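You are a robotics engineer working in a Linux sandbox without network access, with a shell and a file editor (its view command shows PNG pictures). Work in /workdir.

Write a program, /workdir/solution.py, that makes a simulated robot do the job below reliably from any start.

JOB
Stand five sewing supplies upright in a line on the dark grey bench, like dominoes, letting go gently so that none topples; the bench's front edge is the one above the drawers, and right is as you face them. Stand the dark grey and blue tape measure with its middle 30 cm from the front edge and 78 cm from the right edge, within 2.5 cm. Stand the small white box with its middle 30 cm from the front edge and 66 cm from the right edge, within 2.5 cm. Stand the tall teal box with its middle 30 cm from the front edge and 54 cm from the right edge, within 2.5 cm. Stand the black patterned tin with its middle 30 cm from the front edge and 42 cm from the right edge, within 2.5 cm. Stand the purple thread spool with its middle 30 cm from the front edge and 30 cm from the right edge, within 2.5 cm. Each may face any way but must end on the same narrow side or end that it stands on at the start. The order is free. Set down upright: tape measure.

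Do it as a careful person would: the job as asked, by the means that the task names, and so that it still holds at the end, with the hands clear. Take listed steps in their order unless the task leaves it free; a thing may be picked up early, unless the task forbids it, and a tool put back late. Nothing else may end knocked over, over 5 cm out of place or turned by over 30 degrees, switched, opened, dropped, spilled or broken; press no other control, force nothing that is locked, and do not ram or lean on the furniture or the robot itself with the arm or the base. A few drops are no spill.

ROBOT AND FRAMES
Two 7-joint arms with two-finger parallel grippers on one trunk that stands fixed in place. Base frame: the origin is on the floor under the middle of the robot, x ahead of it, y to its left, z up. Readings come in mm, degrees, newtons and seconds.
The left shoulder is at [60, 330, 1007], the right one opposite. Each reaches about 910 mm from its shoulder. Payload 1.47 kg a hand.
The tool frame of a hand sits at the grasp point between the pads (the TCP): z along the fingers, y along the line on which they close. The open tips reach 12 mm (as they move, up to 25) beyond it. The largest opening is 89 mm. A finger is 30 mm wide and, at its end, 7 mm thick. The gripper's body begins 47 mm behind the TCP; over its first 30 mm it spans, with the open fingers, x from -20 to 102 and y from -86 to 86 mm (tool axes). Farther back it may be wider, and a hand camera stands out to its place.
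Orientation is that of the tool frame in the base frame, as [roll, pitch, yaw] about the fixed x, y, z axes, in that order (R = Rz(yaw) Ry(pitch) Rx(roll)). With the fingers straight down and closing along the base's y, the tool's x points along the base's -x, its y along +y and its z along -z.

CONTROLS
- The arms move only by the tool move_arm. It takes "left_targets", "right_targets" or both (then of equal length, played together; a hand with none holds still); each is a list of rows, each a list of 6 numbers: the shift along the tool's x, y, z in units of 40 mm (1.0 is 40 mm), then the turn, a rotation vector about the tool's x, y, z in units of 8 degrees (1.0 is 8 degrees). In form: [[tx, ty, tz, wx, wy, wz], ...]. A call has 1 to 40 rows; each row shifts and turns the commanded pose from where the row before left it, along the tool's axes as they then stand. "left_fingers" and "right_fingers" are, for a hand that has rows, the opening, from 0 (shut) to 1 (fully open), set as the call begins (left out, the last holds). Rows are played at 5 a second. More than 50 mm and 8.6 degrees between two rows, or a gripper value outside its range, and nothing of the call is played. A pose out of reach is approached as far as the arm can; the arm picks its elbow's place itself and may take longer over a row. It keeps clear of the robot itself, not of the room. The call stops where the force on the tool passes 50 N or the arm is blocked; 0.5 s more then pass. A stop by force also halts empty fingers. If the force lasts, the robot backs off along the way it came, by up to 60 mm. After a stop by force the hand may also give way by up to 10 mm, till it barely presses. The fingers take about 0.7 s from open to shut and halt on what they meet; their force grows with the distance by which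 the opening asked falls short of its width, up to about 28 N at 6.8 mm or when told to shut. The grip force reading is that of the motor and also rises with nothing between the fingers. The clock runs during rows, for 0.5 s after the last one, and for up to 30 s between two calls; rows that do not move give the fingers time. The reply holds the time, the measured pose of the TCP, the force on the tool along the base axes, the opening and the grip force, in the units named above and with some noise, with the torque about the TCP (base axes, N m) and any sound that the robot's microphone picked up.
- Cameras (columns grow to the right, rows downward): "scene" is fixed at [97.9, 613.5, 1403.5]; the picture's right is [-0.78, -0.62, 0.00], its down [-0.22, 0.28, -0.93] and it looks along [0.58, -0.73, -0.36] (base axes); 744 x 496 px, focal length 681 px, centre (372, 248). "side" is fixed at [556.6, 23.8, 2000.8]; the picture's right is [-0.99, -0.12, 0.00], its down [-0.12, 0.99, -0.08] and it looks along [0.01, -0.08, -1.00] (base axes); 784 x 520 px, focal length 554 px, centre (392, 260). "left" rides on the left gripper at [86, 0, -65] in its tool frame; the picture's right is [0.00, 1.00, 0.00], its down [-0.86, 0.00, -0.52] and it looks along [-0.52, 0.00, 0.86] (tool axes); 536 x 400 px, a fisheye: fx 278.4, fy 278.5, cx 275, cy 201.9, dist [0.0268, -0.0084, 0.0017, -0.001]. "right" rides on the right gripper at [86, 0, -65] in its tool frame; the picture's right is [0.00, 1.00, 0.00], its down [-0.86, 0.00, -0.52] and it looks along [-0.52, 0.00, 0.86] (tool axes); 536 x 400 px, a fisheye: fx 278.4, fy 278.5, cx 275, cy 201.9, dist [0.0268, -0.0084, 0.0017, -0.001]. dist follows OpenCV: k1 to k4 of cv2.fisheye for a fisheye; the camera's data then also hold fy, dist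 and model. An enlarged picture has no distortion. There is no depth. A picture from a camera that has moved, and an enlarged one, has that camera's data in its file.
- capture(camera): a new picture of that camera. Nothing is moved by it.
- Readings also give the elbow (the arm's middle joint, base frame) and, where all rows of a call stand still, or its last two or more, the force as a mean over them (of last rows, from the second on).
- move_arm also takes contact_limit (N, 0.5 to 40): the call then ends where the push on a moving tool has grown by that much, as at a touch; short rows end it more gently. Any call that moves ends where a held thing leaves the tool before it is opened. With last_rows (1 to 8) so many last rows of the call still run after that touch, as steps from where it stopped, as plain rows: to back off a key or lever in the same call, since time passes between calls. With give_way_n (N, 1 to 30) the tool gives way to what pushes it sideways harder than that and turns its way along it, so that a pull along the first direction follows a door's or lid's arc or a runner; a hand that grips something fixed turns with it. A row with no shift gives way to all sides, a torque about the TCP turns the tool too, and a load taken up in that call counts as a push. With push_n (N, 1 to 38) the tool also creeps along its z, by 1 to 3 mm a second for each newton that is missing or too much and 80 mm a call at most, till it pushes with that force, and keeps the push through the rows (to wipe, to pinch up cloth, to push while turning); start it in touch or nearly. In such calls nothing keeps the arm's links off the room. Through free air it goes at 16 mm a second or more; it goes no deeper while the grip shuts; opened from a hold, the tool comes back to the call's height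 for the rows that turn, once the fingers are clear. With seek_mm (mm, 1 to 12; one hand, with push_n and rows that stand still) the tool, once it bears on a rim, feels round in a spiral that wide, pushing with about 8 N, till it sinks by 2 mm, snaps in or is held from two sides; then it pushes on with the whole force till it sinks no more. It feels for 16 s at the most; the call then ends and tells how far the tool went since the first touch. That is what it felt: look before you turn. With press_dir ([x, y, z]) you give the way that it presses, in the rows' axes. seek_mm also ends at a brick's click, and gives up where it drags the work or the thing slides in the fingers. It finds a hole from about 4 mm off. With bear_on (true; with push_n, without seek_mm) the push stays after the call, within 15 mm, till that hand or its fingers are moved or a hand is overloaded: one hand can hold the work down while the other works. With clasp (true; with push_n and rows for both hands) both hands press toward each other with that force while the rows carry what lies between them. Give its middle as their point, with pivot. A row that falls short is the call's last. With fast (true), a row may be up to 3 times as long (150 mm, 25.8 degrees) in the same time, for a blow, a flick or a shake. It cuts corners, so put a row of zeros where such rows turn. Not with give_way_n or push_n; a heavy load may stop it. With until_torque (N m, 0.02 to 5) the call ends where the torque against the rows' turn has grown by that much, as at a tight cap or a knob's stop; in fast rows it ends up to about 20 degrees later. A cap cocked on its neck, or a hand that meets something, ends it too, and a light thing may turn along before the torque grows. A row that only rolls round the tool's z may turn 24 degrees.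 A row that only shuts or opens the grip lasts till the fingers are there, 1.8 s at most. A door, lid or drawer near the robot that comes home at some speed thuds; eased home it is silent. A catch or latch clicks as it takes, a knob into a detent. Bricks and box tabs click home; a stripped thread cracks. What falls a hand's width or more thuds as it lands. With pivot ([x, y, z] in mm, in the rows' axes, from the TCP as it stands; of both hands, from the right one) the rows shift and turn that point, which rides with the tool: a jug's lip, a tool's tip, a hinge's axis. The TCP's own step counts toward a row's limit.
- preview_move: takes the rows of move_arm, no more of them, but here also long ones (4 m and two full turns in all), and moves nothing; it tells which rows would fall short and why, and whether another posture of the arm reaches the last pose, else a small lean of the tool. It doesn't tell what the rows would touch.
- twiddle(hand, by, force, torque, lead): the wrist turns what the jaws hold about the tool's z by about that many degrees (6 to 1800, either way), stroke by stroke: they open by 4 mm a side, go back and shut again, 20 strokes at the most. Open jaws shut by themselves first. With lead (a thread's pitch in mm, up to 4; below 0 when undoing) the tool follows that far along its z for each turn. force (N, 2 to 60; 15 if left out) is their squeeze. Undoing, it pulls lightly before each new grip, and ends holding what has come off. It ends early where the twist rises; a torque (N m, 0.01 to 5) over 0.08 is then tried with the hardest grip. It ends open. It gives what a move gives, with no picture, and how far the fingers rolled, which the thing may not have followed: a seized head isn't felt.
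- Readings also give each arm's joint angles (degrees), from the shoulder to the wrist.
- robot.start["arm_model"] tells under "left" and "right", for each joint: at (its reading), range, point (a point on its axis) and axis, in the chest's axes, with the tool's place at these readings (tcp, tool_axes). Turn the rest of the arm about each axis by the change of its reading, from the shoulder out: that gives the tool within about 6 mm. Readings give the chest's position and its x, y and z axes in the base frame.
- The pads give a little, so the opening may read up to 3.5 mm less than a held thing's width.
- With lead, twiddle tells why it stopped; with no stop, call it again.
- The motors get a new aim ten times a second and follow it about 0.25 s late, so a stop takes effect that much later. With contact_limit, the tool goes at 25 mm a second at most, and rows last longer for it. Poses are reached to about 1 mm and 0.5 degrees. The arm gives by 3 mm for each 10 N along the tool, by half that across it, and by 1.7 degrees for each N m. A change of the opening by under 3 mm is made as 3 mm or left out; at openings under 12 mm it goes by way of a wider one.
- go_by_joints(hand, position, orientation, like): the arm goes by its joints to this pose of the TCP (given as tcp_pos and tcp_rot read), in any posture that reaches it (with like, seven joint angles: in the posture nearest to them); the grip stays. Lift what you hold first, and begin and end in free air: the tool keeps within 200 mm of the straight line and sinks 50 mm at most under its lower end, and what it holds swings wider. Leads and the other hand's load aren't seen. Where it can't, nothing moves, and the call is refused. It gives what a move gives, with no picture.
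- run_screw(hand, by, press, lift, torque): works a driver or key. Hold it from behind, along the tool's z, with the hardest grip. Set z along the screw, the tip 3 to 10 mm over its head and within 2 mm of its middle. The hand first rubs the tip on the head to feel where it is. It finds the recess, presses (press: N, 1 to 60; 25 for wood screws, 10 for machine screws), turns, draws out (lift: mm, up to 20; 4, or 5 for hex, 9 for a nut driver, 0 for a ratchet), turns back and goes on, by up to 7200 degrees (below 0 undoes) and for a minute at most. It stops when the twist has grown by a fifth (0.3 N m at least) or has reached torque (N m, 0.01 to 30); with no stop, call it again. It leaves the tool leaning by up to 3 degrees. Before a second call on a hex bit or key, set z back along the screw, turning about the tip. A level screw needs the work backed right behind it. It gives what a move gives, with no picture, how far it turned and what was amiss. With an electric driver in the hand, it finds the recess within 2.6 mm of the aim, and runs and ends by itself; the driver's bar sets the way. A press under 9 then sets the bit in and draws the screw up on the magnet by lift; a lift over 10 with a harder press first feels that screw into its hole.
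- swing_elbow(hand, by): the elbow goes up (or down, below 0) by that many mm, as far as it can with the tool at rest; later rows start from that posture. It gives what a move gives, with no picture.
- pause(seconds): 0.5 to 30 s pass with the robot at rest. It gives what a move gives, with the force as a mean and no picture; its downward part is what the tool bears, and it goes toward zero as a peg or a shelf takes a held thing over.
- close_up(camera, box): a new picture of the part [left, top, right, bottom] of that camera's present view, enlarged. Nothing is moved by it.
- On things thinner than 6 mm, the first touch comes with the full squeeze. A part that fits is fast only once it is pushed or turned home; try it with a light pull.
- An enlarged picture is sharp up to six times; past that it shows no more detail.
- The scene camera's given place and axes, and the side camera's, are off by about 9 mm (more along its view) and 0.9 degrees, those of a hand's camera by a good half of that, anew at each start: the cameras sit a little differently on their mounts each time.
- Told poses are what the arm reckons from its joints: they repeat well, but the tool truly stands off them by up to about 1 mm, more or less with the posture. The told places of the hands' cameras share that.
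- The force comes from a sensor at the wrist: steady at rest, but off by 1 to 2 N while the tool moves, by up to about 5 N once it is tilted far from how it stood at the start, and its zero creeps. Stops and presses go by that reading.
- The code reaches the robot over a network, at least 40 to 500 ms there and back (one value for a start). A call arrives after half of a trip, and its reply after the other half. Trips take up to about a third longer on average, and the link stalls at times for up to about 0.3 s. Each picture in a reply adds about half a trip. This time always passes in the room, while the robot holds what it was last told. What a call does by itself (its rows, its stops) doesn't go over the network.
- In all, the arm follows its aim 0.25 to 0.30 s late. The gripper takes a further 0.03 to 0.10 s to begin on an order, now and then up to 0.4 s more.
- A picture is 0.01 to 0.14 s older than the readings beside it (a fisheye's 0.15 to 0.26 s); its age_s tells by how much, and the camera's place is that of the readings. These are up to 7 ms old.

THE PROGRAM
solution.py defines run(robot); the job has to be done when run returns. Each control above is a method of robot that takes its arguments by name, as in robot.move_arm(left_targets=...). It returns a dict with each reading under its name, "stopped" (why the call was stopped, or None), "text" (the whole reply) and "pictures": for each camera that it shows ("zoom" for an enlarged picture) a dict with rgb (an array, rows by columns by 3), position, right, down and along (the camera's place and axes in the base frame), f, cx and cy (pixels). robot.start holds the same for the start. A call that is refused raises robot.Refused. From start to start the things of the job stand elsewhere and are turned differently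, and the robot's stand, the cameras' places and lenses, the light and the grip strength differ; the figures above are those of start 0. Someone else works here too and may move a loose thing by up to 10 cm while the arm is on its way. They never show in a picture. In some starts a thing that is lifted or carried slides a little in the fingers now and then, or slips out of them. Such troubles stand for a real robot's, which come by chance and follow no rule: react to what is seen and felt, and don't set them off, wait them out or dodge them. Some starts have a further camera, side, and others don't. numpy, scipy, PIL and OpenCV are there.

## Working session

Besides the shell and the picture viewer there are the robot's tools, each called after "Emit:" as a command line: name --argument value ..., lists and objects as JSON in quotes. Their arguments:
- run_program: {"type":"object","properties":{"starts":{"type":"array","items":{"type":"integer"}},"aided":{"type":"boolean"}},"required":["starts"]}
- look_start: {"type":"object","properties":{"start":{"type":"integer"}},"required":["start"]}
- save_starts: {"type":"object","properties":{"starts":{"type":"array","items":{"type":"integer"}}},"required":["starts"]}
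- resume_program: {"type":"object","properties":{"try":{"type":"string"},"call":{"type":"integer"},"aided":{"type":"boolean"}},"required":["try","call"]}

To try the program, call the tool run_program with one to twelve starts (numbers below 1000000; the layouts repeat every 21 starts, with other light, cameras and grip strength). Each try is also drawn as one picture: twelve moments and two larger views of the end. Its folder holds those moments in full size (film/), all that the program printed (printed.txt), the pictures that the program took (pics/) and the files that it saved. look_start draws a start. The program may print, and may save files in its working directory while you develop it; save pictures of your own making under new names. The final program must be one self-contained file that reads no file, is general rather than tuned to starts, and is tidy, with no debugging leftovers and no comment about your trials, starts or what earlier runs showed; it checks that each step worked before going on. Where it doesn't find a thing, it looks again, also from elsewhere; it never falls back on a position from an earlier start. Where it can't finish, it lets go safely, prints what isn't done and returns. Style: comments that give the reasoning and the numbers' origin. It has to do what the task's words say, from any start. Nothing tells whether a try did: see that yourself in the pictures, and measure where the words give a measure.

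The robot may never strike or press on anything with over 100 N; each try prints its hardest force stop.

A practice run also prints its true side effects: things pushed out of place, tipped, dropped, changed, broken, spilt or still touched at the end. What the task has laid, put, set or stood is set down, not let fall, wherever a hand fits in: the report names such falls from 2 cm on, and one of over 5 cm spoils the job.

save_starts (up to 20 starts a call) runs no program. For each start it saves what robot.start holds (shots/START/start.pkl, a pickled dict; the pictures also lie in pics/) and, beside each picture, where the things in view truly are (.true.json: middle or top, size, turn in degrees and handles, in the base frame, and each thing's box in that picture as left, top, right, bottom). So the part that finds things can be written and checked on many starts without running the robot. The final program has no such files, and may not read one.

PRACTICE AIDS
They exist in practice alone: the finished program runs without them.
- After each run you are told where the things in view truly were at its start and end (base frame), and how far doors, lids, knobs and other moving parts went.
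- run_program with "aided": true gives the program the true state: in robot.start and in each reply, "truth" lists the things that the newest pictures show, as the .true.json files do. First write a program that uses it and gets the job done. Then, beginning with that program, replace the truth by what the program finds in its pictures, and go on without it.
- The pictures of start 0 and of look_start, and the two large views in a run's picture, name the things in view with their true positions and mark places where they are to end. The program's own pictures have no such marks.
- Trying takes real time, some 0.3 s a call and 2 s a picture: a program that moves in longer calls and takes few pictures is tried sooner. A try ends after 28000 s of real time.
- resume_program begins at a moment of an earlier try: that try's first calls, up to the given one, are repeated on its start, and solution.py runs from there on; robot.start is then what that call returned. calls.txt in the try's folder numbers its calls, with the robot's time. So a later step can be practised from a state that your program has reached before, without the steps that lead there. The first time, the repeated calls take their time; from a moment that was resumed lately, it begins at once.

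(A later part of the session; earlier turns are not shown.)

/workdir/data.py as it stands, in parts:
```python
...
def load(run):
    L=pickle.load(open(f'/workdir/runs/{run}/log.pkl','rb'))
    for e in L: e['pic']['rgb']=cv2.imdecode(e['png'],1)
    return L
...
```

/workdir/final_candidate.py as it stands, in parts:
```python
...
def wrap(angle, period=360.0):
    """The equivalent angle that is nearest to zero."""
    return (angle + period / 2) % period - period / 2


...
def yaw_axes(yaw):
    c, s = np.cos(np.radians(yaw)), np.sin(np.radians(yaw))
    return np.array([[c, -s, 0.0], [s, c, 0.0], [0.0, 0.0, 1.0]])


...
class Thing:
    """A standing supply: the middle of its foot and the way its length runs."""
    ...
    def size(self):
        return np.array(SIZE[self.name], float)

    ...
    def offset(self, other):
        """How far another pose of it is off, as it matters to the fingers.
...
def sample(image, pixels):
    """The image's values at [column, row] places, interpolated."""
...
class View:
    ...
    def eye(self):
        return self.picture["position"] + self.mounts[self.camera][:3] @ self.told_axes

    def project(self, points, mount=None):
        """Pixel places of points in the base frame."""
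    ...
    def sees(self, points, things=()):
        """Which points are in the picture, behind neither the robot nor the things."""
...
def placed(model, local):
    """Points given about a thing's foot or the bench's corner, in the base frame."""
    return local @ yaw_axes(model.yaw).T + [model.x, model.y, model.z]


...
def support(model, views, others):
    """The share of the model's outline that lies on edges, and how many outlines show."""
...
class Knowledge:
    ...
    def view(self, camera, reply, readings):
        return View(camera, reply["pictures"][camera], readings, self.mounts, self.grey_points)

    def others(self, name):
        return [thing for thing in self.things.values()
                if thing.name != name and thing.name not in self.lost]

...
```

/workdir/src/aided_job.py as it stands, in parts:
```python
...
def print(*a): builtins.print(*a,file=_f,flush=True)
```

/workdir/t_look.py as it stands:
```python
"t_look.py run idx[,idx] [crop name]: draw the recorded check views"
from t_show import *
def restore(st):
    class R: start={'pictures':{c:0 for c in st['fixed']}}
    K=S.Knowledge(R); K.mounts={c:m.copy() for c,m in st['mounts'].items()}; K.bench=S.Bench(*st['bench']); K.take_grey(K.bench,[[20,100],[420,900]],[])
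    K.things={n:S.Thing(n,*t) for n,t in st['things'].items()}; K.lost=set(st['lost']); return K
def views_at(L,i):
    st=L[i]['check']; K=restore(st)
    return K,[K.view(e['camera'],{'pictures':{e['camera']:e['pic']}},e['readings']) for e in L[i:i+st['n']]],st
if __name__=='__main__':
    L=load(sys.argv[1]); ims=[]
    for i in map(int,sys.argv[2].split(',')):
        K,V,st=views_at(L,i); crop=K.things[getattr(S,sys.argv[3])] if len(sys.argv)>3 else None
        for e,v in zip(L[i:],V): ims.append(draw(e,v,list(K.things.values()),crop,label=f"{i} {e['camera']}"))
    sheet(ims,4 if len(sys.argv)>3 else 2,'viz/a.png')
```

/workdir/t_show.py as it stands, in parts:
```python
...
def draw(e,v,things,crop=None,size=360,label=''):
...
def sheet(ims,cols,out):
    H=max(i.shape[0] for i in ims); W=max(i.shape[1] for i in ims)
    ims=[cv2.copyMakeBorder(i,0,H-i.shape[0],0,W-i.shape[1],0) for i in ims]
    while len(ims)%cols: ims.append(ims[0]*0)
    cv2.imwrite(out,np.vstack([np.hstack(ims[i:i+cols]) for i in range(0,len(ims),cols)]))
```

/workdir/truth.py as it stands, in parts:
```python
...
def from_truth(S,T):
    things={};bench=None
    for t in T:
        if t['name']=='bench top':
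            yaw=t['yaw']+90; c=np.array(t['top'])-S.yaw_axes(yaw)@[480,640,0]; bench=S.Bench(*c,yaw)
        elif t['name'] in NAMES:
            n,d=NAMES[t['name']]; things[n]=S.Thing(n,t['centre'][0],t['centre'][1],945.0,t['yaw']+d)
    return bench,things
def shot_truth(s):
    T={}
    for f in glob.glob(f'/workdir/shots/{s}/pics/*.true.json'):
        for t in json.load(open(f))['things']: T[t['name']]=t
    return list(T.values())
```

```bash
cd /workdir && cat t_show.py && python t_look.py runs/016_start157 30,37,88,27
```

```text
from t_sup import *
def draw(e,v,things,crop=None,size=360,label=''):
    im=((e['pic']['rgb'][...,::-1]/255.)**0.6*255).astype(np.uint8)
    if crop is not None:
        P=v.project(S.placed(crop,S.grid([-.5,.5],[-.5,.5],[0,1])*crop.size)); ce=P.mean(0); h=int(np.ptp(P,axis=0).max()/2+12)
        k=size/(2*h); M=np.array([[k,0,size/2-k*ce[0]],[0,k,size/2-k*ce[1]]]); im=cv2.warpAffine(im,M,(size,size),flags=cv2.INTER_CUBIC)
    else: M=np.eye(3)[:2]; im=im.copy()
    for f in things:
        for ed in S.find_edges(f,v,[x for x in things if x is not f],1.5):
            for q,st in zip(v.project(S.placed(f,ed.local)),ed.strength): cv2.circle(im,tuple((M@np.r_[q,1]).round().astype(int)),1,(0,int(255*min(2*st,1)),int(255*(1-min(2*st,1)))),-1)
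    cv2.putText(im,label,(2,12),0,0.45,(0,255,255)); return im
def sheet(ims,cols,out):
    H=max(i.shape[0] for i in ims); W=max(i.shape[1] for i in ims)
    ims=[cv2.copyMakeBorder(i,0,H-i.shape[0],0,W-i.shape[1],0) for i in ims]
    while len(ims)%cols: ims.append(ims[0]*0)
    cv2.imwrite(out,np.vstack([np.hstack(ims[i:i+cols]) for i in range(0,len(ims),cols)]))Traceback (most recent call last):
  File "/workdir/t_look.py", line 11, in <module>
    L=load(sys.argv[1]); ims=[]
  File "/workdir/data.py", line 3, in load
    L=pickle.load(open(f'/workdir/runs/{run}/log.pkl','rb'))
                  ~~~~^^^^^^^^^^^^^^^^^^^^^^^^^^^^^^^^^^^^^
FileNotFoundError: [Errno 2] No such file or directory: '/workdir/runs/runs/016_start157/log.pkl'
```

View /workdir/viz/a.png

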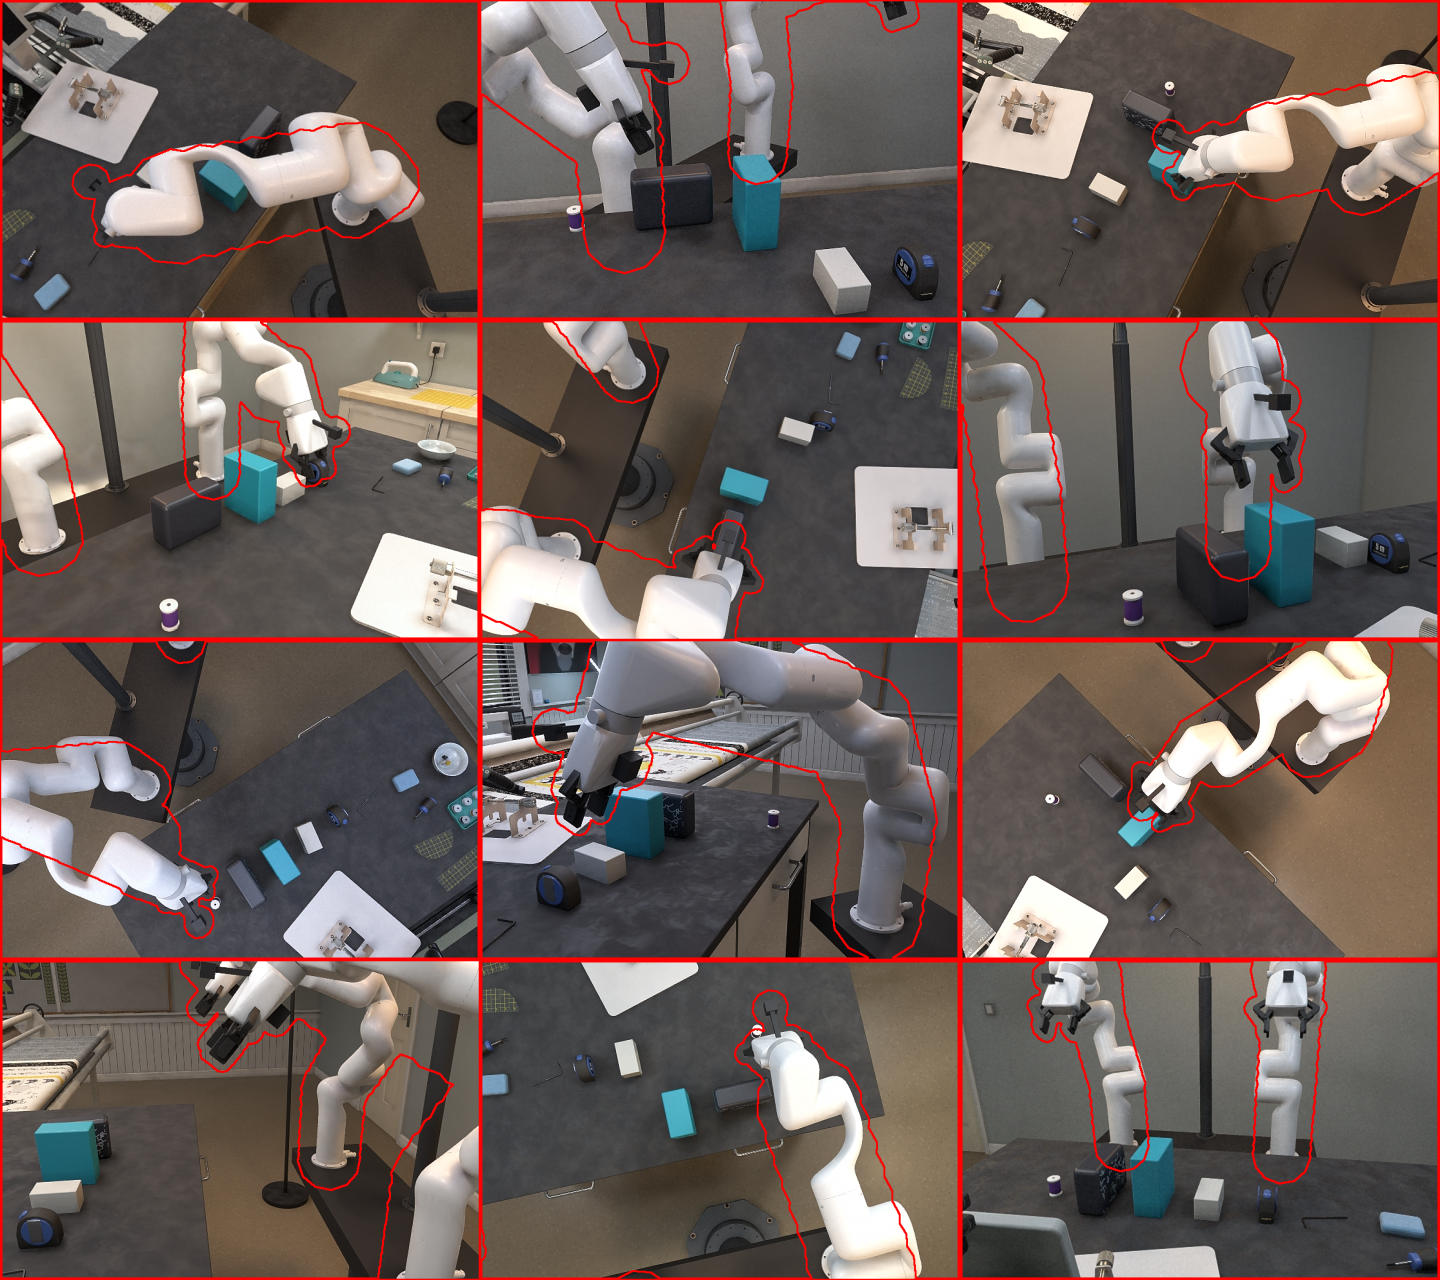

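```bash
cd /workdir && python t_look.py 016_start157 30,37,88,27
```

```text
(no output)
```

View /workdir/viz/a.png

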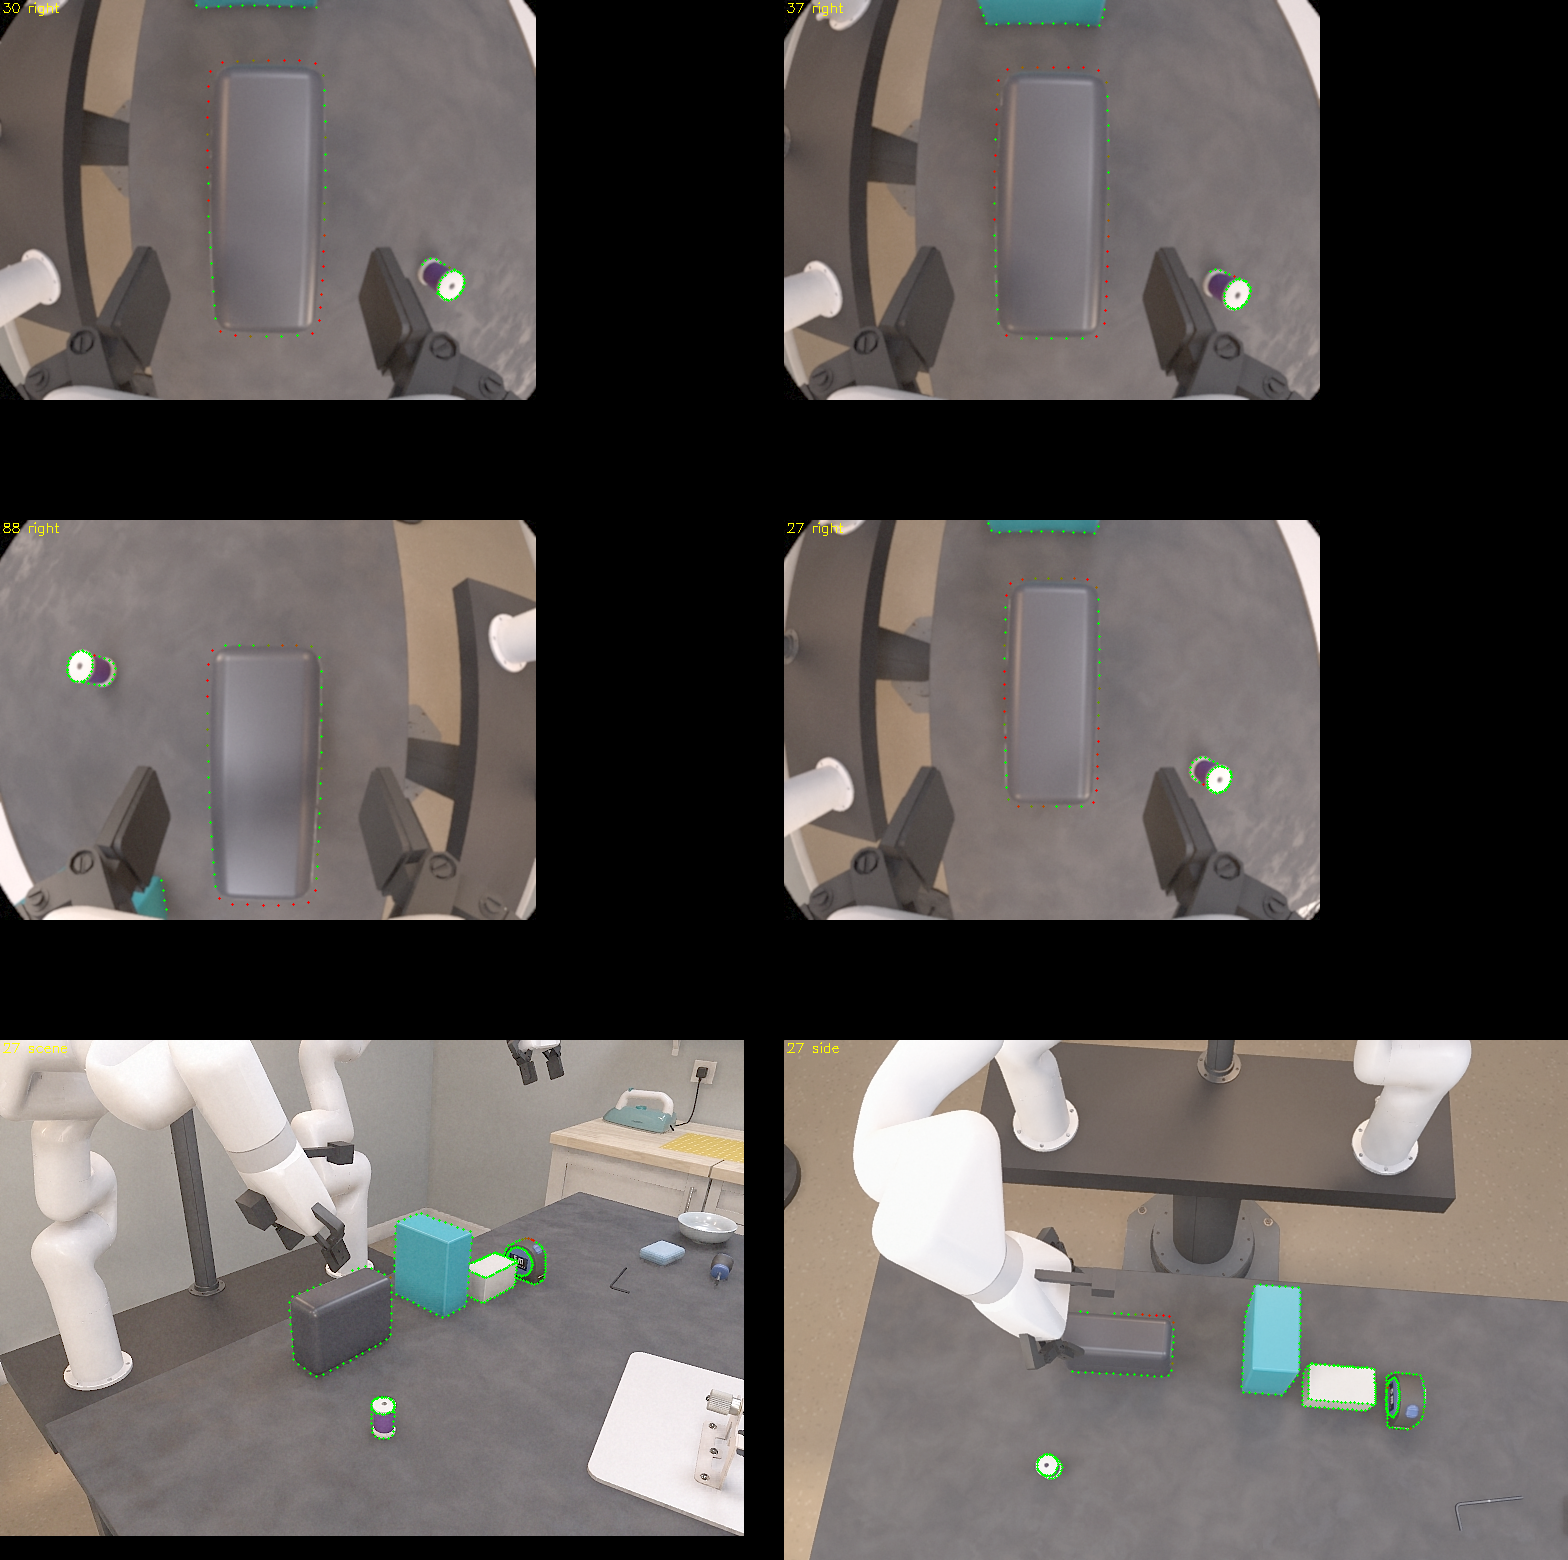

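```bash
cd /workdir; cat data.py truth.py t_sup.py t_chk.py t_edge.py; ls runs/016_start157; ls runs | wc -l; nproc; ls runs/*/log.pkl | wc -l
```

```text
import pickle,cv2,glob,numpy as np
def load(run):
    L=pickle.load(open(f'/workdir/runs/{run}/log.pkl','rb'))
    for e in L: e['pic']['rgb']=cv2.imdecode(e['png'],1)
    return L
RUNS=[p.split('/')[-2] for p in sorted(glob.glob('/workdir/runs/00[7-9]*/log.pkl'))]
import json,glob,numpy as np
NAMES={'tape measure':('tape measure',0),'chalk box':('white box',90),'pin box':('teal box',90),'button tin':('black tin',0),'thread spool':('thread spool',0)}
def from_truth(S,T):
    things={};bench=None
    for t in T:
        if t['name']=='bench top':
            yaw=t['yaw']+90; c=np.array(t['top'])-S.yaw_axes(yaw)@[480,640,0]; bench=S.Bench(*c,yaw)
        elif t['name'] in NAMES:
            n,d=NAMES[t['name']]; things[n]=S.Thing(n,t['centre'][0],t['centre'][1],945.0,t['yaw']+d)
    return bench,things
def shot_truth(s):
    T={}
    for f in glob.glob(f'/workdir/shots/{s}/pics/*.true.json'):
        for t in json.load(open(f))['things']: T[t['name']]=t
    return list(T.values())
from lib import *
import pickle,random,collections
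cal=pickle.load(open('cal.pkl','rb'))
def groups(L):
    G=[]
    for e in L:
        if e['tag'] in('start','first','survey') or e['tag'].startswith(('shut','carried')): continue
        if G and G[-1][0]['tag']==e['tag'] and e['camera'] not in S.HANDS: G[-1].append(e)
        else: G.append([e])
    return G
def mk(e,m,bench):
    v=view(e,m); v.balance(S.map_points(bench,np.array([[20,100],[420,900]]),0,15).reshape(-1,3)); return v
if __name__=='__main__':
    rng=np.random.default_rng(0); rows=[]
    for r in RUNS:
        L=load(r); m,b=cal[r]; bench=S.Bench(*b)
        for g in groups(L):
            _,th=tr(g[-1]); th={n:S.replace(t,z=bench.z) for n,t in th.items()}
            for e in g:
                v=mk(e,m,bench)
                for n,t in th.items():
                    others=[x for x in th.values() if x is not t]
                    p=S.replace(t,x=t.x+rng.normal(0,1.5),y=t.y+rng.normal(0,1.5),yaw=t.yaw+rng.normal(0,1))
                    f,=S.fit([p],[v],(6,4,3,2,2),others); s,a=S.support(f,[v],others)
                    d=rng.uniform(15,100); an=rng.uniform(0,6.28)
                    w=S.replace(t,x=t.x+d*np.cos(an),y=t.y+d*np.sin(an),yaw=t.yaw+rng.normal(0,10))
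                    w,=S.fit([w],[v],(6,4,3,2,2),others); ws,wa=S.support(w,[v],others)
                    rows.append(dict(run=r,tag=e['tag'].split(':')[0],target=e['tag'].endswith(n),cam='hand' if e['camera'] in S.HANDS else e['camera'],n=n,s=s,a=a,err=np.hypot(f.x-t.x,f.y-t.y),yerr=abs(S.wrap(f.yaw-t.yaw,180)),ws=ws,wa=wa,wd=np.hypot(w.x-t.x,w.y-t.y),wov=S.overlaps(w,others)))
    pickle.dump(rows,open('sup.pkl','wb'))
"replay the aided logs through Knowledge.check; modes: same | moved ; option noside"
from t_sup import *
import collections
mode=sys.argv[1]; noside='noside' in sys.argv
class R: start={'pictures':{'scene':0,'side':0}}
rng=np.random.default_rng(int(sys.argv[2])); C=collections.Counter(); T=[]
for r in RUNS:
    L=load(r); m,b=cal[r]; bench=S.Bench(*b)
    K=S.Knowledge(R); K.mounts=m; K.bench=bench; K.take_grey(bench,[[20,100],[420,900]],[])
    for g in groups(L):
        if g[0]['tag']=='end': continue
        tag,focus=g[0]['tag'].split(':')
        _,th=tr(g[-1]); th={n:S.replace(t,z=bench.z) for n,t in th.items()}
        V=[K.view(e['camera'],{'pictures':{e['camera']:e['pic']}},e['readings']) for e in g if not(noside and e['camera']=='side')]
        K.things={n:S.replace(t,x=t.x+rng.normal(0,.7),y=t.y+rng.normal(0,.7),yaw=t.yaw+rng.normal(0,.3)) for n,t in th.items()}; K.lost=set()
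        tol={'high':2.5,'away':0}.get(tag,6.)
        if mode!='same':
            n=focus if mode=='moved' else rng.choice([x for x in th if x!=focus]); t=th[n]
            for _ in range(100):
                d=rng.uniform(12,100); an=rng.uniform(0,6.28); w=S.replace(t,x=t.x+d*np.cos(an),y=t.y+d*np.sin(an),yaw=t.yaw+rng.normal(0,15))
                P=S.placed(w,S.grid(np.linspace(-.5,.5,7),[-.5,0,.5],[.2])*w.size)
                if all(o.distance(P).min()>3 for o in th.values() if o.name!=n): break
            K.things[n]=w
        else: n=None
        t0=time.time(); ok=K.check(V,focus,tol); T.append(time.time()-t0)
        errs={x:th[x].offset(K.things[x]) for x in th if x not in K.lost}
        bad={x:round(e,1) for x,e in errs.items() if e>5}
        res='lost' if K.lost else 'bad' if bad else 'good'
        if mode=='same' and tag!='away' and not ok and res=='good': res='changed'
        if n and K.things[n] is w and not K.lost: res='unnoticed'
        C[tag,res]+=1
        if res!='good' and (mode!='other' or tag=='high' or res=='bad'): print(r,g[0]['tag'],res,'moved',n,round(d) if n else '',K.lost,bad or {x:round(e,1) for x,e in errs.items()})
print(sorted(C.items()),'t',np.percentile(T,[50,90,100]).round(2))
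from lib import *
L=load('008_start7'); b,th=tr(L[12]); m=new_mounts()
import t_vis
m,bench,things=t_vis.survey(L,False)
ims=[]
for e in L:
    if e['tag'] in('survey','start') and e['camera'] in S.HANDS+('side',):
        v=view(e,m); 
        pts=b.point(0,np.arange(0,1000,5.)); ok=v.sees(pts)
        if ok.sum()<10: continue
        d=np.linalg.norm(pts-v.eye,axis=1)+1e4*~ok; p=pts[d.argmin()]
        c=v.project(p); x0,y0=int(np.clip(c[0]-30,0,v.rgb.shape[1]-60)),int(np.clip(c[1]-30,0,v.rgb.shape[0]-60))
        im=cv2.resize((e['pic']['rgb'][y0:y0+60,x0:x0+60,::-1]/255.)**0.7*255,None,fx=6,fy=6,interpolation=cv2.INTER_CUBIC).clip(0,255).astype(np.uint8).copy()
        for pp,col in((b.point(0,np.arange(0,1000,12.)),(0,0,255)),(bench.point(0,np.arange(0,1000,12.)),(0,255,0))):
            for q in v.project(pp): cv2.circle(im,(int((q[0]-x0+.5)*6),int((q[1]-y0+.5)*6)),1,col,-1)
        cv2.putText(im,f"{e['camera']} eye u={b.local(v.eye)[0]:.0f}",(3,15),0,0.5,(255,255,0))
        ims.append(im)
print(len(ims))
while len(ims)%4: ims.append(ims[0]*0)
cv2.imwrite('viz/edge.png',np.vstack([np.hstack(ims[i:i+4]) for i in range(0,len(ims),4)]))
calls.txt
film
film.png
log.pkl
out.txt
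pics
printed.txt
solution.py
87
2
84
```

```bash
cd /workdir && grep -h "check#" runs/01[0-6]_*/out.txt | grep "black tin tol" | sed -E 's/.*tol=([0-9.]+).*bla([0-9.]+)\/([0-9.]+)\].*/\1 \2 \3/' | python -c "
import sys,numpy as np
a=np.array([list(map(float,l.split())) for l in sys.stdin])
for t in (2.5,6.0,0.0):
    for nm,m in (('hand only',a[:,2]<=1.05),('with fixed',a[:,2]>1.05)):
        s=np.sort(a[(a[:,0]==t)&m,1]); print(t,nm,len(s),s[:14],np.median(s) if len(s) else '')
"; grep -h "^measure" runs/01[0-6]_*/out.txt | awk '{print $(NF-1)}' | sort -n | head -20 | tr '\n' ' '
```

```text
2.5 hand only 4 [0.71 0.71 0.78 0.87] 0.745
2.5 with fixed 83 [0.64 0.75 0.75 0.75 0.75 0.76 0.77 0.77 0.78 0.79 0.79 0.8  0.8  0.8 ] 0.87
6.0 hand only 90 [0.4  0.48 0.48 0.52 0.56 0.63 0.64 0.64 0.66 0.66 0.66 0.68 0.68 0.68] 0.77
6.0 with fixed 60 [0.65 0.66 0.69 0.7  0.7  0.73 0.73 0.73 0.73 0.73 0.75 0.75 0.76 0.76] 0.84
0.0 hand only 3 [0.69 0.75 0.76] 0.75
0.0 with fixed 69 [0.62 0.66 0.67 0.68 0.68 0.7  0.71 0.71 0.72 0.73 0.73 0.75 0.75 0.75] 0.82
0.63 0.65 0.67 0.68 0.69 0.69 0.71 0.72 0.74 0.74 0.74 0.75 0.75 0.75 0.75 0.75 0.75 0.76 0.76 0.77 
```

```bash
cd /workdir && cat runs/016_start157/printed.txt | cut -c1-200; ls runs/016_start157/film runs/016_start157/pics | head -40; cat > t_tinset.py <<'E'
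"gather hand/fixed views of the tin at its start pose, with truth, from the dev logs"
from t_look import *
import os
out=[]
for p in sorted(glob.glob('runs/01[0-9]_*/log.pkl')):
    r=p.split('/')[1]; s=int(r.split('start')[1]); L=pickle.load(open(p,'rb'))
    C=[i for i,e in enumerate(L) if 'check' in e and (i==0 or 'check' not in L[i-1] or L[i-1]['check'] is not e['check'] and e['camera'] in S.HANDS and L[i-1]['camera']!='left' or True)]
    if not C: continue
    st0=L[C[0]]['check']
    b,th=from_truth(S,shot_truth(s if os.path.exists(f'shots/{s}') else s%21))
    if S.TIN not in th:
        b,th=from_truth(S,shot_truth(s%21+21))
    if S.TIN not in th or S.TIN not in st0['things']: print(r,'no tin'); continue
    tin=th[S.TIN]; est=S.Thing(S.TIN,*st0['things'][S.TIN])
    print(r,'err',(est.foot-tin.foot).round(1),round(S.wrap(est.yaw-tin.yaw,180),1),end=' | ')
    if tin.offset(est)>9: print('skip'); continue
    n=0
    for i,e in enumerate(L):
        st=e.get('check') or (st0 if i<C[0] else None)
        if st is None or e['camera'] not in S.HANDS+tuple(st['fixed']): continue
        now=S.Thing(S.TIN,*st['things'][S.TIN])
        at_start=tin.offset(now)<9
        out.append(dict(run=r,i=i,e={k:v for k,v in e.items() if k!='check'},st=st,tin=(tin.x,tin.y,now.z,tin.yaw) if at_start else st['things'][S.TIN],exact=at_start,survey=i<C[0])); n+=1
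    print(n)
pickle.dump(out,open('tinset.pkl','wb')); print(len(out))
E
python t_tinset.py | tail -80
```

```text
All five stand in line; off by (mm): teal box 0, white box 1, thread spool 1, tape measure 7, black tin 2
runs/016_start157/film:
00_0s.png
01_37s.png
02_62s.png
03_97s.png
04_128s.png
05_150s.png
06_182s.png
07_221s.png
08_277s.png
09_329s.png
10_359s.png
11_373s.png

runs/016_start157/pics:
000_left.json
000_left.png
000_right.json
000_right.png
000_scene.json
000_scene.png
000_side.json
000_side.png
004_left.json
004_left.png
008_right.json
008_right.png
016_right.json
016_right.png
021_right.json
021_right.png
026_right.json
026_right.png
033_left.json
033_left.png
038_left.json
038_left.png
043_left.json
043_left.png
046_scene.json
010_start105 err [-0.1  0.2  1.8] 0.1 | 50
010_start106 err [-0.5  0.   1.8] 0.3 | 68
010_start107 err [-0.1  0.8 -0. ] 0.2 | 50
010_start108 err [ 2.8  1.1 -1.6] -2.6 | 75
010_start109 err [-0.5  1.5  0.3] 0.4 | 50
010_start110 err [ 0.2 -0.2  2.4] -0.4 | 53
010_start111 err [0.5 1.3 1.1] -0.7 | 72
010_start112 err [-0.6 -0.1 -0.7] -0.3 | 78
010_start113 err [ 0.9 -0.3  0.3] -0.4 | 57
010_start114 err [-2.4 -0.5 -0. ] 0.3 | 50
010_start115 err [ 0.5 -0.6  1.4] 0.3 | 50
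010_start116 err [ 0.5 -0.3 -0.2] -0.1 | 78
011_start117 err [-0.3  0.8  0.3] -0.1 | 50
011_start118 err [-0.8 -1.   1.2] 0.1 | 68
011_start119 err [ 3.9 -0.7  1.7] -1.7 | 71
011_start120 err [0.9 0.2 1.1] -0.2 | 68
011_start121 err [-0.7 -0.6  0.2] 0.3 | 97
011_start122 err [0.9 2.1 0.9] -0.4 | 50
011_start123 err [1.7 0.4 1.4] -0.5 | 50
011_start124 err [-0.6  0.5  1.5] -0.1 | 95
011_start125 err [ 2.6 -0.7  1.5] -2.5 | 62
011_start133 err [1.1 0.3 0.9] 0.6 | 68
011_start134 err [-0.8  1.  -0.2] 0.3 | 71
011_start135 err [-3.2 -2.2 -1.9] -0.1 | 71
012_start126 err [-0.   0.5  1.5] -0.7 | 53
012_start127 err [-0.1  2.3 -0. ] -0.1 | 68
012_start128 err [-0.8  1.8  1.1] -0.2 | 32
012_start129 err [-0.8  1.2  1.6] 0.2 | 32
012_start130 err [ 0.1  0.6 -0.2] 0.3 | 57
012_start131 err [0.2 0.1 1.2] -0.4 | 50
012_start132 err [0.1 0.9 0.7] -0.7 | 72
012_start136 err [-1.4 -0.3  0.7] 0.3 | 50
012_start137 err [ 0.1 -1.2  1.4] -0.3 | 78
012_start138 err [-1.1 -0.3  1.1] 0.0 | 68
012_start139 err [-0.6 -2.1  1.7] -0.4 | 75
012_start142 err [-2.3 -1.2 -1.1] 0.4 | 78
013_start140 err [ 1.3 -0.4  3.9] -0.7 | 53
013_start141 err [ 1.   0.8 -0.6] -0.9 | 68
013_start143 err [-0.3  0.2  0.7] -0.2 | 53
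013_start144 err [ 0.9 -0.9  2. ] 0.2 | 50
013_start145 err [0.5 0.3 1.4] -0.1 | 68
013_start146 err [ 1.3 -0.8  1. ] 0.3 | 50
013_start147 err [ 0.4 -0.1  2.1] 0.1 | 72
013_start148 err [-0.8 -1.  -1. ] -0.2 | 68
013_start149 err [0.  0.1 1.3] -0.0 | 50
013_start150 err [ 1.  -0.5  1.1] 0.7 | 68
013_start163 err [-1.4  0.5 -1.3] 0.6 | 55
015_start156 err [-2.  -0.  -2.6] 0.4 | 68
015_start177 err [-1.7 -0.2 -0.4] 0.1 | 50
015_start184 err [-1.2  1.3 -1.3] 0.5 | 50
015_start198 err [ 1.3 -3.1  1.5] -1.6 | 52
015_start205 err [-2.7 -1.8 -3.5] 0.3 | 68
015_start219 err [-0.2 -0.   1. ] 0.5 | 57
015_start226 err [-4.7  1.9 -0.9] -1.6 | 52
015_start247 err [-1.5  0.2 -0.7] 0.8 | 68
015_start268 err [-0.7  0.  -1.1] 0.1 | 50
015_start282 err [-0.4 -0.9  1.1] -0.8 | 53
015_start310 err [-0.9 -0.6 -1.3] 1.0 | 78
015_start352 err [-0.2 -2.1  0. ] 1.2 | 71
016_start151 err [-0.4  1.8 -1.1] 0.6 | 50
016_start152 err [-0.8 -0.6 -1.7] 0.1 | 50
016_start153 err [-0.1 -1.8  1.8] -0.1 | 50
016_start154 err [-1.1  0.9  0.4] 0.1 | 72
016_start155 err [ 1.1 -0.3  1.3] -0.8 | 50
016_start157 err [3.8 1.2 0.7] -2.5 | 99
016_start158 err [-0.2  0.3  1.3] 0.4 | 68
016_start159 err [-0.2  1.6 -0.1] 0.1 | 75
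016_start160 err [-0.4 -0.1  1.5] -0.2 | 50
016_start162 err [0.7 2.4 2.2] -0.2 | 72
016_start169 err [ 0.2 -0.   3.6] 0.1 | 50
016_start170 err [-0.1  0.3  1.1] 0.1 | 68
4391
```

```bash
cd /workdir && cat > t_tinprof.py <<'E'
from t_look import *
D=pickle.load(open('tinset.pkl','rb'))
def mkview(d):
    e=d['e']; e=dict(e,pic=dict(e['pic'],rgb=cv2.imdecode(e['png'],1))); K=restore(d['st'])
    return K,K.view(e['camera'],{'pictures':{e['camera']:e['pic']}},e['readings']),e
if __name__=='__main__':
    rng=np.random.default_rng(int(sys.argv[1]))
    sel=[d for d in D if d['exact'] and d['e']['camera'] in S.HANDS and (d['st']['focus']==S.TIN and not d['survey'] if sys.argv[2]=='focus' else d['survey'] and d['i']>5)]
    ims=[]
    for k in rng.permutation(len(sel)):
        d=sel[k]; K,v,e=mkview(d); tin=S.Thing(S.TIN,*d['tin'])
        s,a=S.support(tin,[v],K.others(S.TIN))
        if a<0.6: continue
        ims.append(draw(e,v,[tin],tin,size=400,label=f"{d['run'][9:]} {d['i']} {s:.2f}"))
        if len(ims)==12: break
    sheet(ims,4,'viz/a.png')
E
python t_tinprof.py 0 survey
```

```text
(no output)
```

View /workdir/viz/a.png

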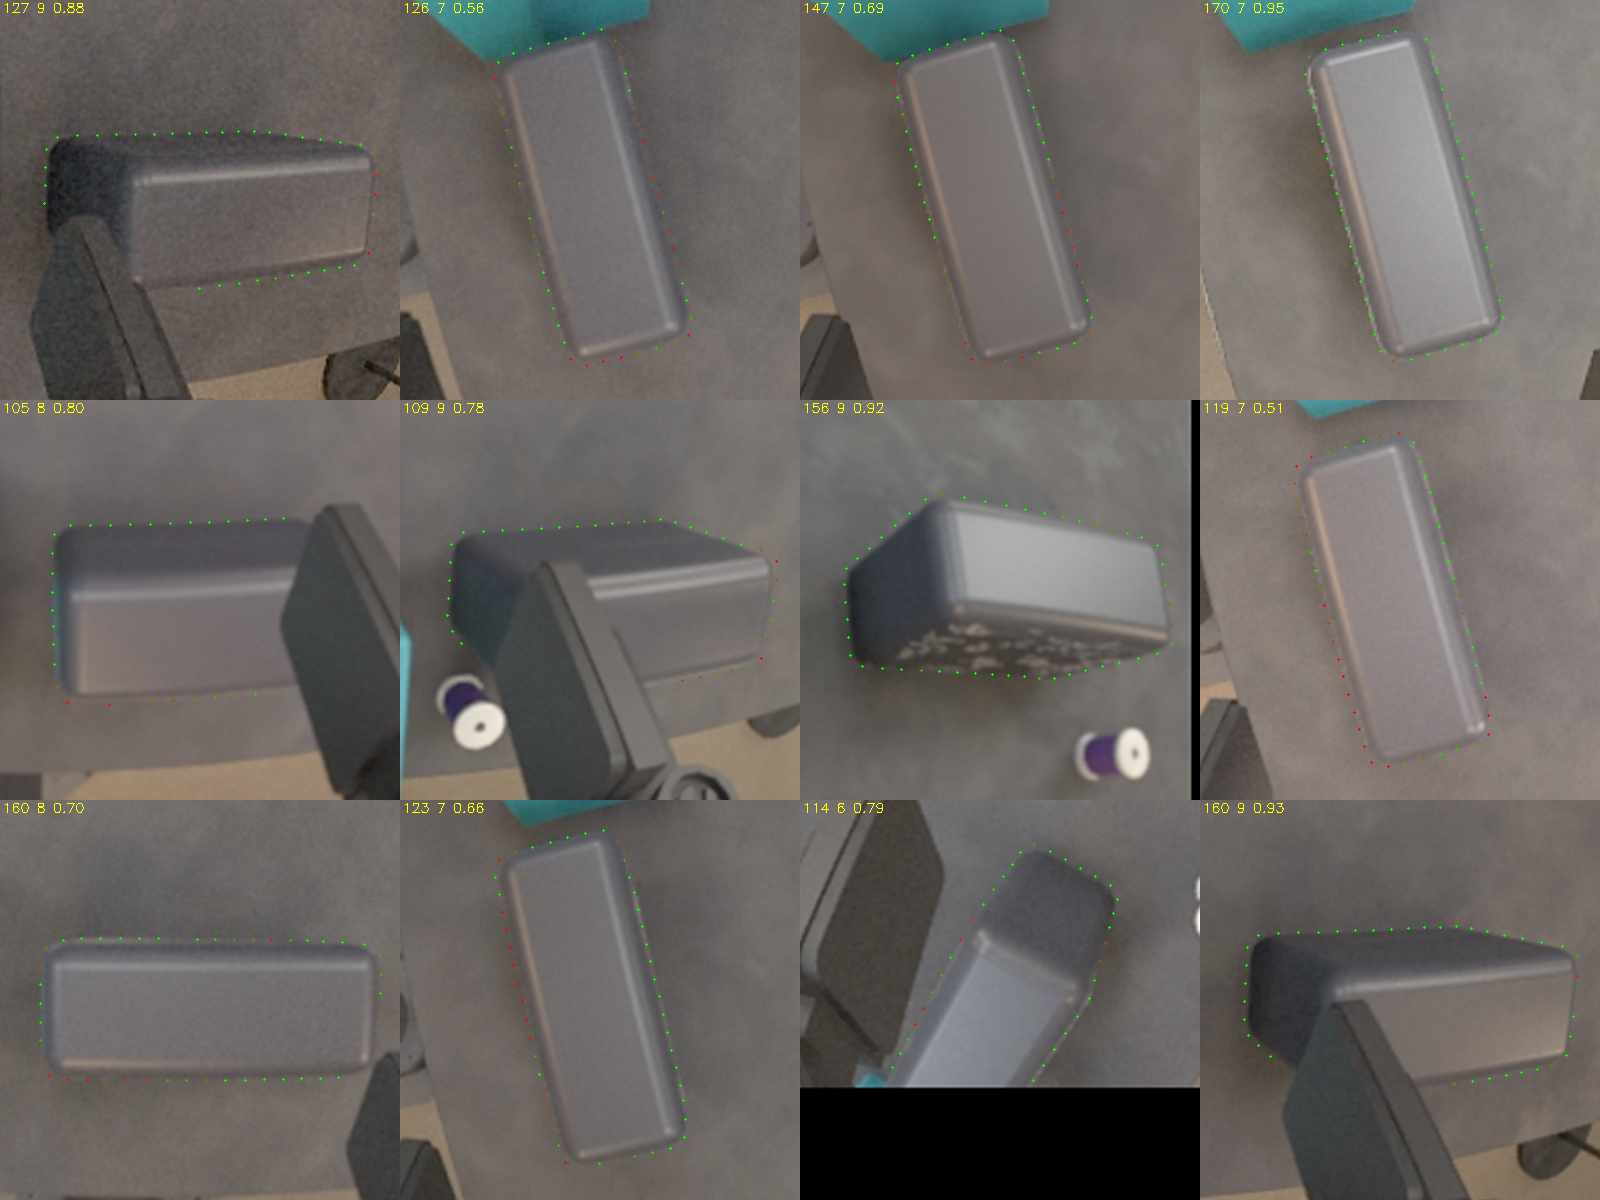

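```bash
cd /workdir && cat > t_tinprof2.py <<'E'
from t_tinprof import *
sel=[d for d in D if d['exact'] and d['e']['camera'] in S.HANDS and (d['st']['focus']==S.TIN or d['survey'])]
ins=np.arange(-8,16,0.5); R=[]
for d in sel[::2]:
    K,v,e=mkview(d); tin=S.Thing(S.TIN,*d['tin'])
    if np.linalg.norm(v.eye-tin.centre)>480: continue
    light=v.tone.mean(axis=2); eye=(v.eye-tin.foot)@S.yaw_axes(tin.yaw)
    for ax,sg in ((0,1),(0,-1),(1,1),(1,-1)):
        half=tin.size[:2]/2; t=np.linspace(-half[1-ax]+12,half[1-ax]-12,12)
        P=np.zeros((len(t),len(ins),3)); P[...,1-ax]=t[:,None]; P[...,ax]=sg*(half[ax]-ins); P[...,2]=108
        P=S.placed(tin,P); ok=v.sees(P,K.others(S.TIN)).all(1)
        if ok.sum()<6: continue
        prof=S.sample(light,v.project(P[ok])).mean(0)
        ang=np.degrees(np.arctan2(sg*eye[ax]-half[ax],eye[2]-108))
        R.append((ax,ang,prof))
pickle.dump(R,open('prof.pkl','wb'))
for lo,hi in((-90,-40),(-40,-20),(-20,-5),(-5,15),(15,40),(40,90)):
  for ax in (0,1):
    P=np.array([p for a,an,p in R if a==ax and lo<=an<hi])
    if not len(P): continue
    g=P[:,4:]-P[:,:-4]; x=ins[2:-2]; m=(x>0)&(x<12)
    pk=x[m][g[:,m].argmax(1)]
    print(lo,hi,ax,len(P),'rise at',np.percentile(pk,[10,50,90]),'size',np.percentile(g[:,m].max(1),[10,50,90]).round(2),'| silhouette',np.percentile(np.abs(g[:,(x>-3)&(x<2)]).max(1),[10,50]).round(2),'| bench',np.percentile(np.abs(g[:,x<-5]).max(1),[50,90]).round(2))
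E
python t_tinprof2.py
```

```text
-90 -40 0 41 rise at [7.  8.  9.5] size [0.01 0.08 0.22] | silhouette [0.01 0.01] | bench [0.01 0.02]
-90 -40 1 22 rise at [6.5  8.5  9.95] size [0.03 0.04 0.06] | silhouette [0. 0.] | bench [0. 0.]
-40 -20 0 200 rise at [5.  7.5 9. ] size [0.14 0.29 0.39] | silhouette [0.01 0.03] | bench [0.02 0.1 ]
-40 -20 1 99 rise at [0.5 7.5 9.6] size [0.1  0.17 0.32] | silhouette [0.01 0.06] | bench [0.02 0.18]
-20 -5 0 124 rise at [5.15 6.5  8.5 ] size [0.13 0.22 0.39] | silhouette [0.02 0.06] | bench [0.01 0.13]
-20 -5 1 243 rise at [4.  8.  9.5] size [0.18 0.23 0.28] | silhouette [0.02 0.09] | bench [0.03 0.07]
-5 15 0 43 rise at [4.  6.5 9. ] size [0.16 0.22 0.28] | silhouette [0.05 0.1 ] | bench [0.02 0.03]
-5 15 1 80 rise at [3.5 6.5 9. ] size [0.16 0.21 0.26] | silhouette [0.05 0.12] | bench [0.03 0.05]
15 40 0 60 rise at [0.5  1.5  4.55] size [0.13 0.19 0.27] | silhouette [0.13 0.16] | bench [0.08 0.12]
15 40 1 50 rise at [0.5  3.5  6.05] size [0.16 0.21 0.33] | silhouette [0.1  0.17] | bench [0.03 0.09]
40 90 0 3 rise at [0.5 0.5 0.5] size [0.09 0.13 0.18] | silhouette [0.14 0.17] | bench [0.12 0.12]
40 90 1 18 rise at [2.25 6.75 8.  ] size [0.09 0.13 0.15] | silhouette [0.1  0.15] | bench [0.11 0.14]
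```

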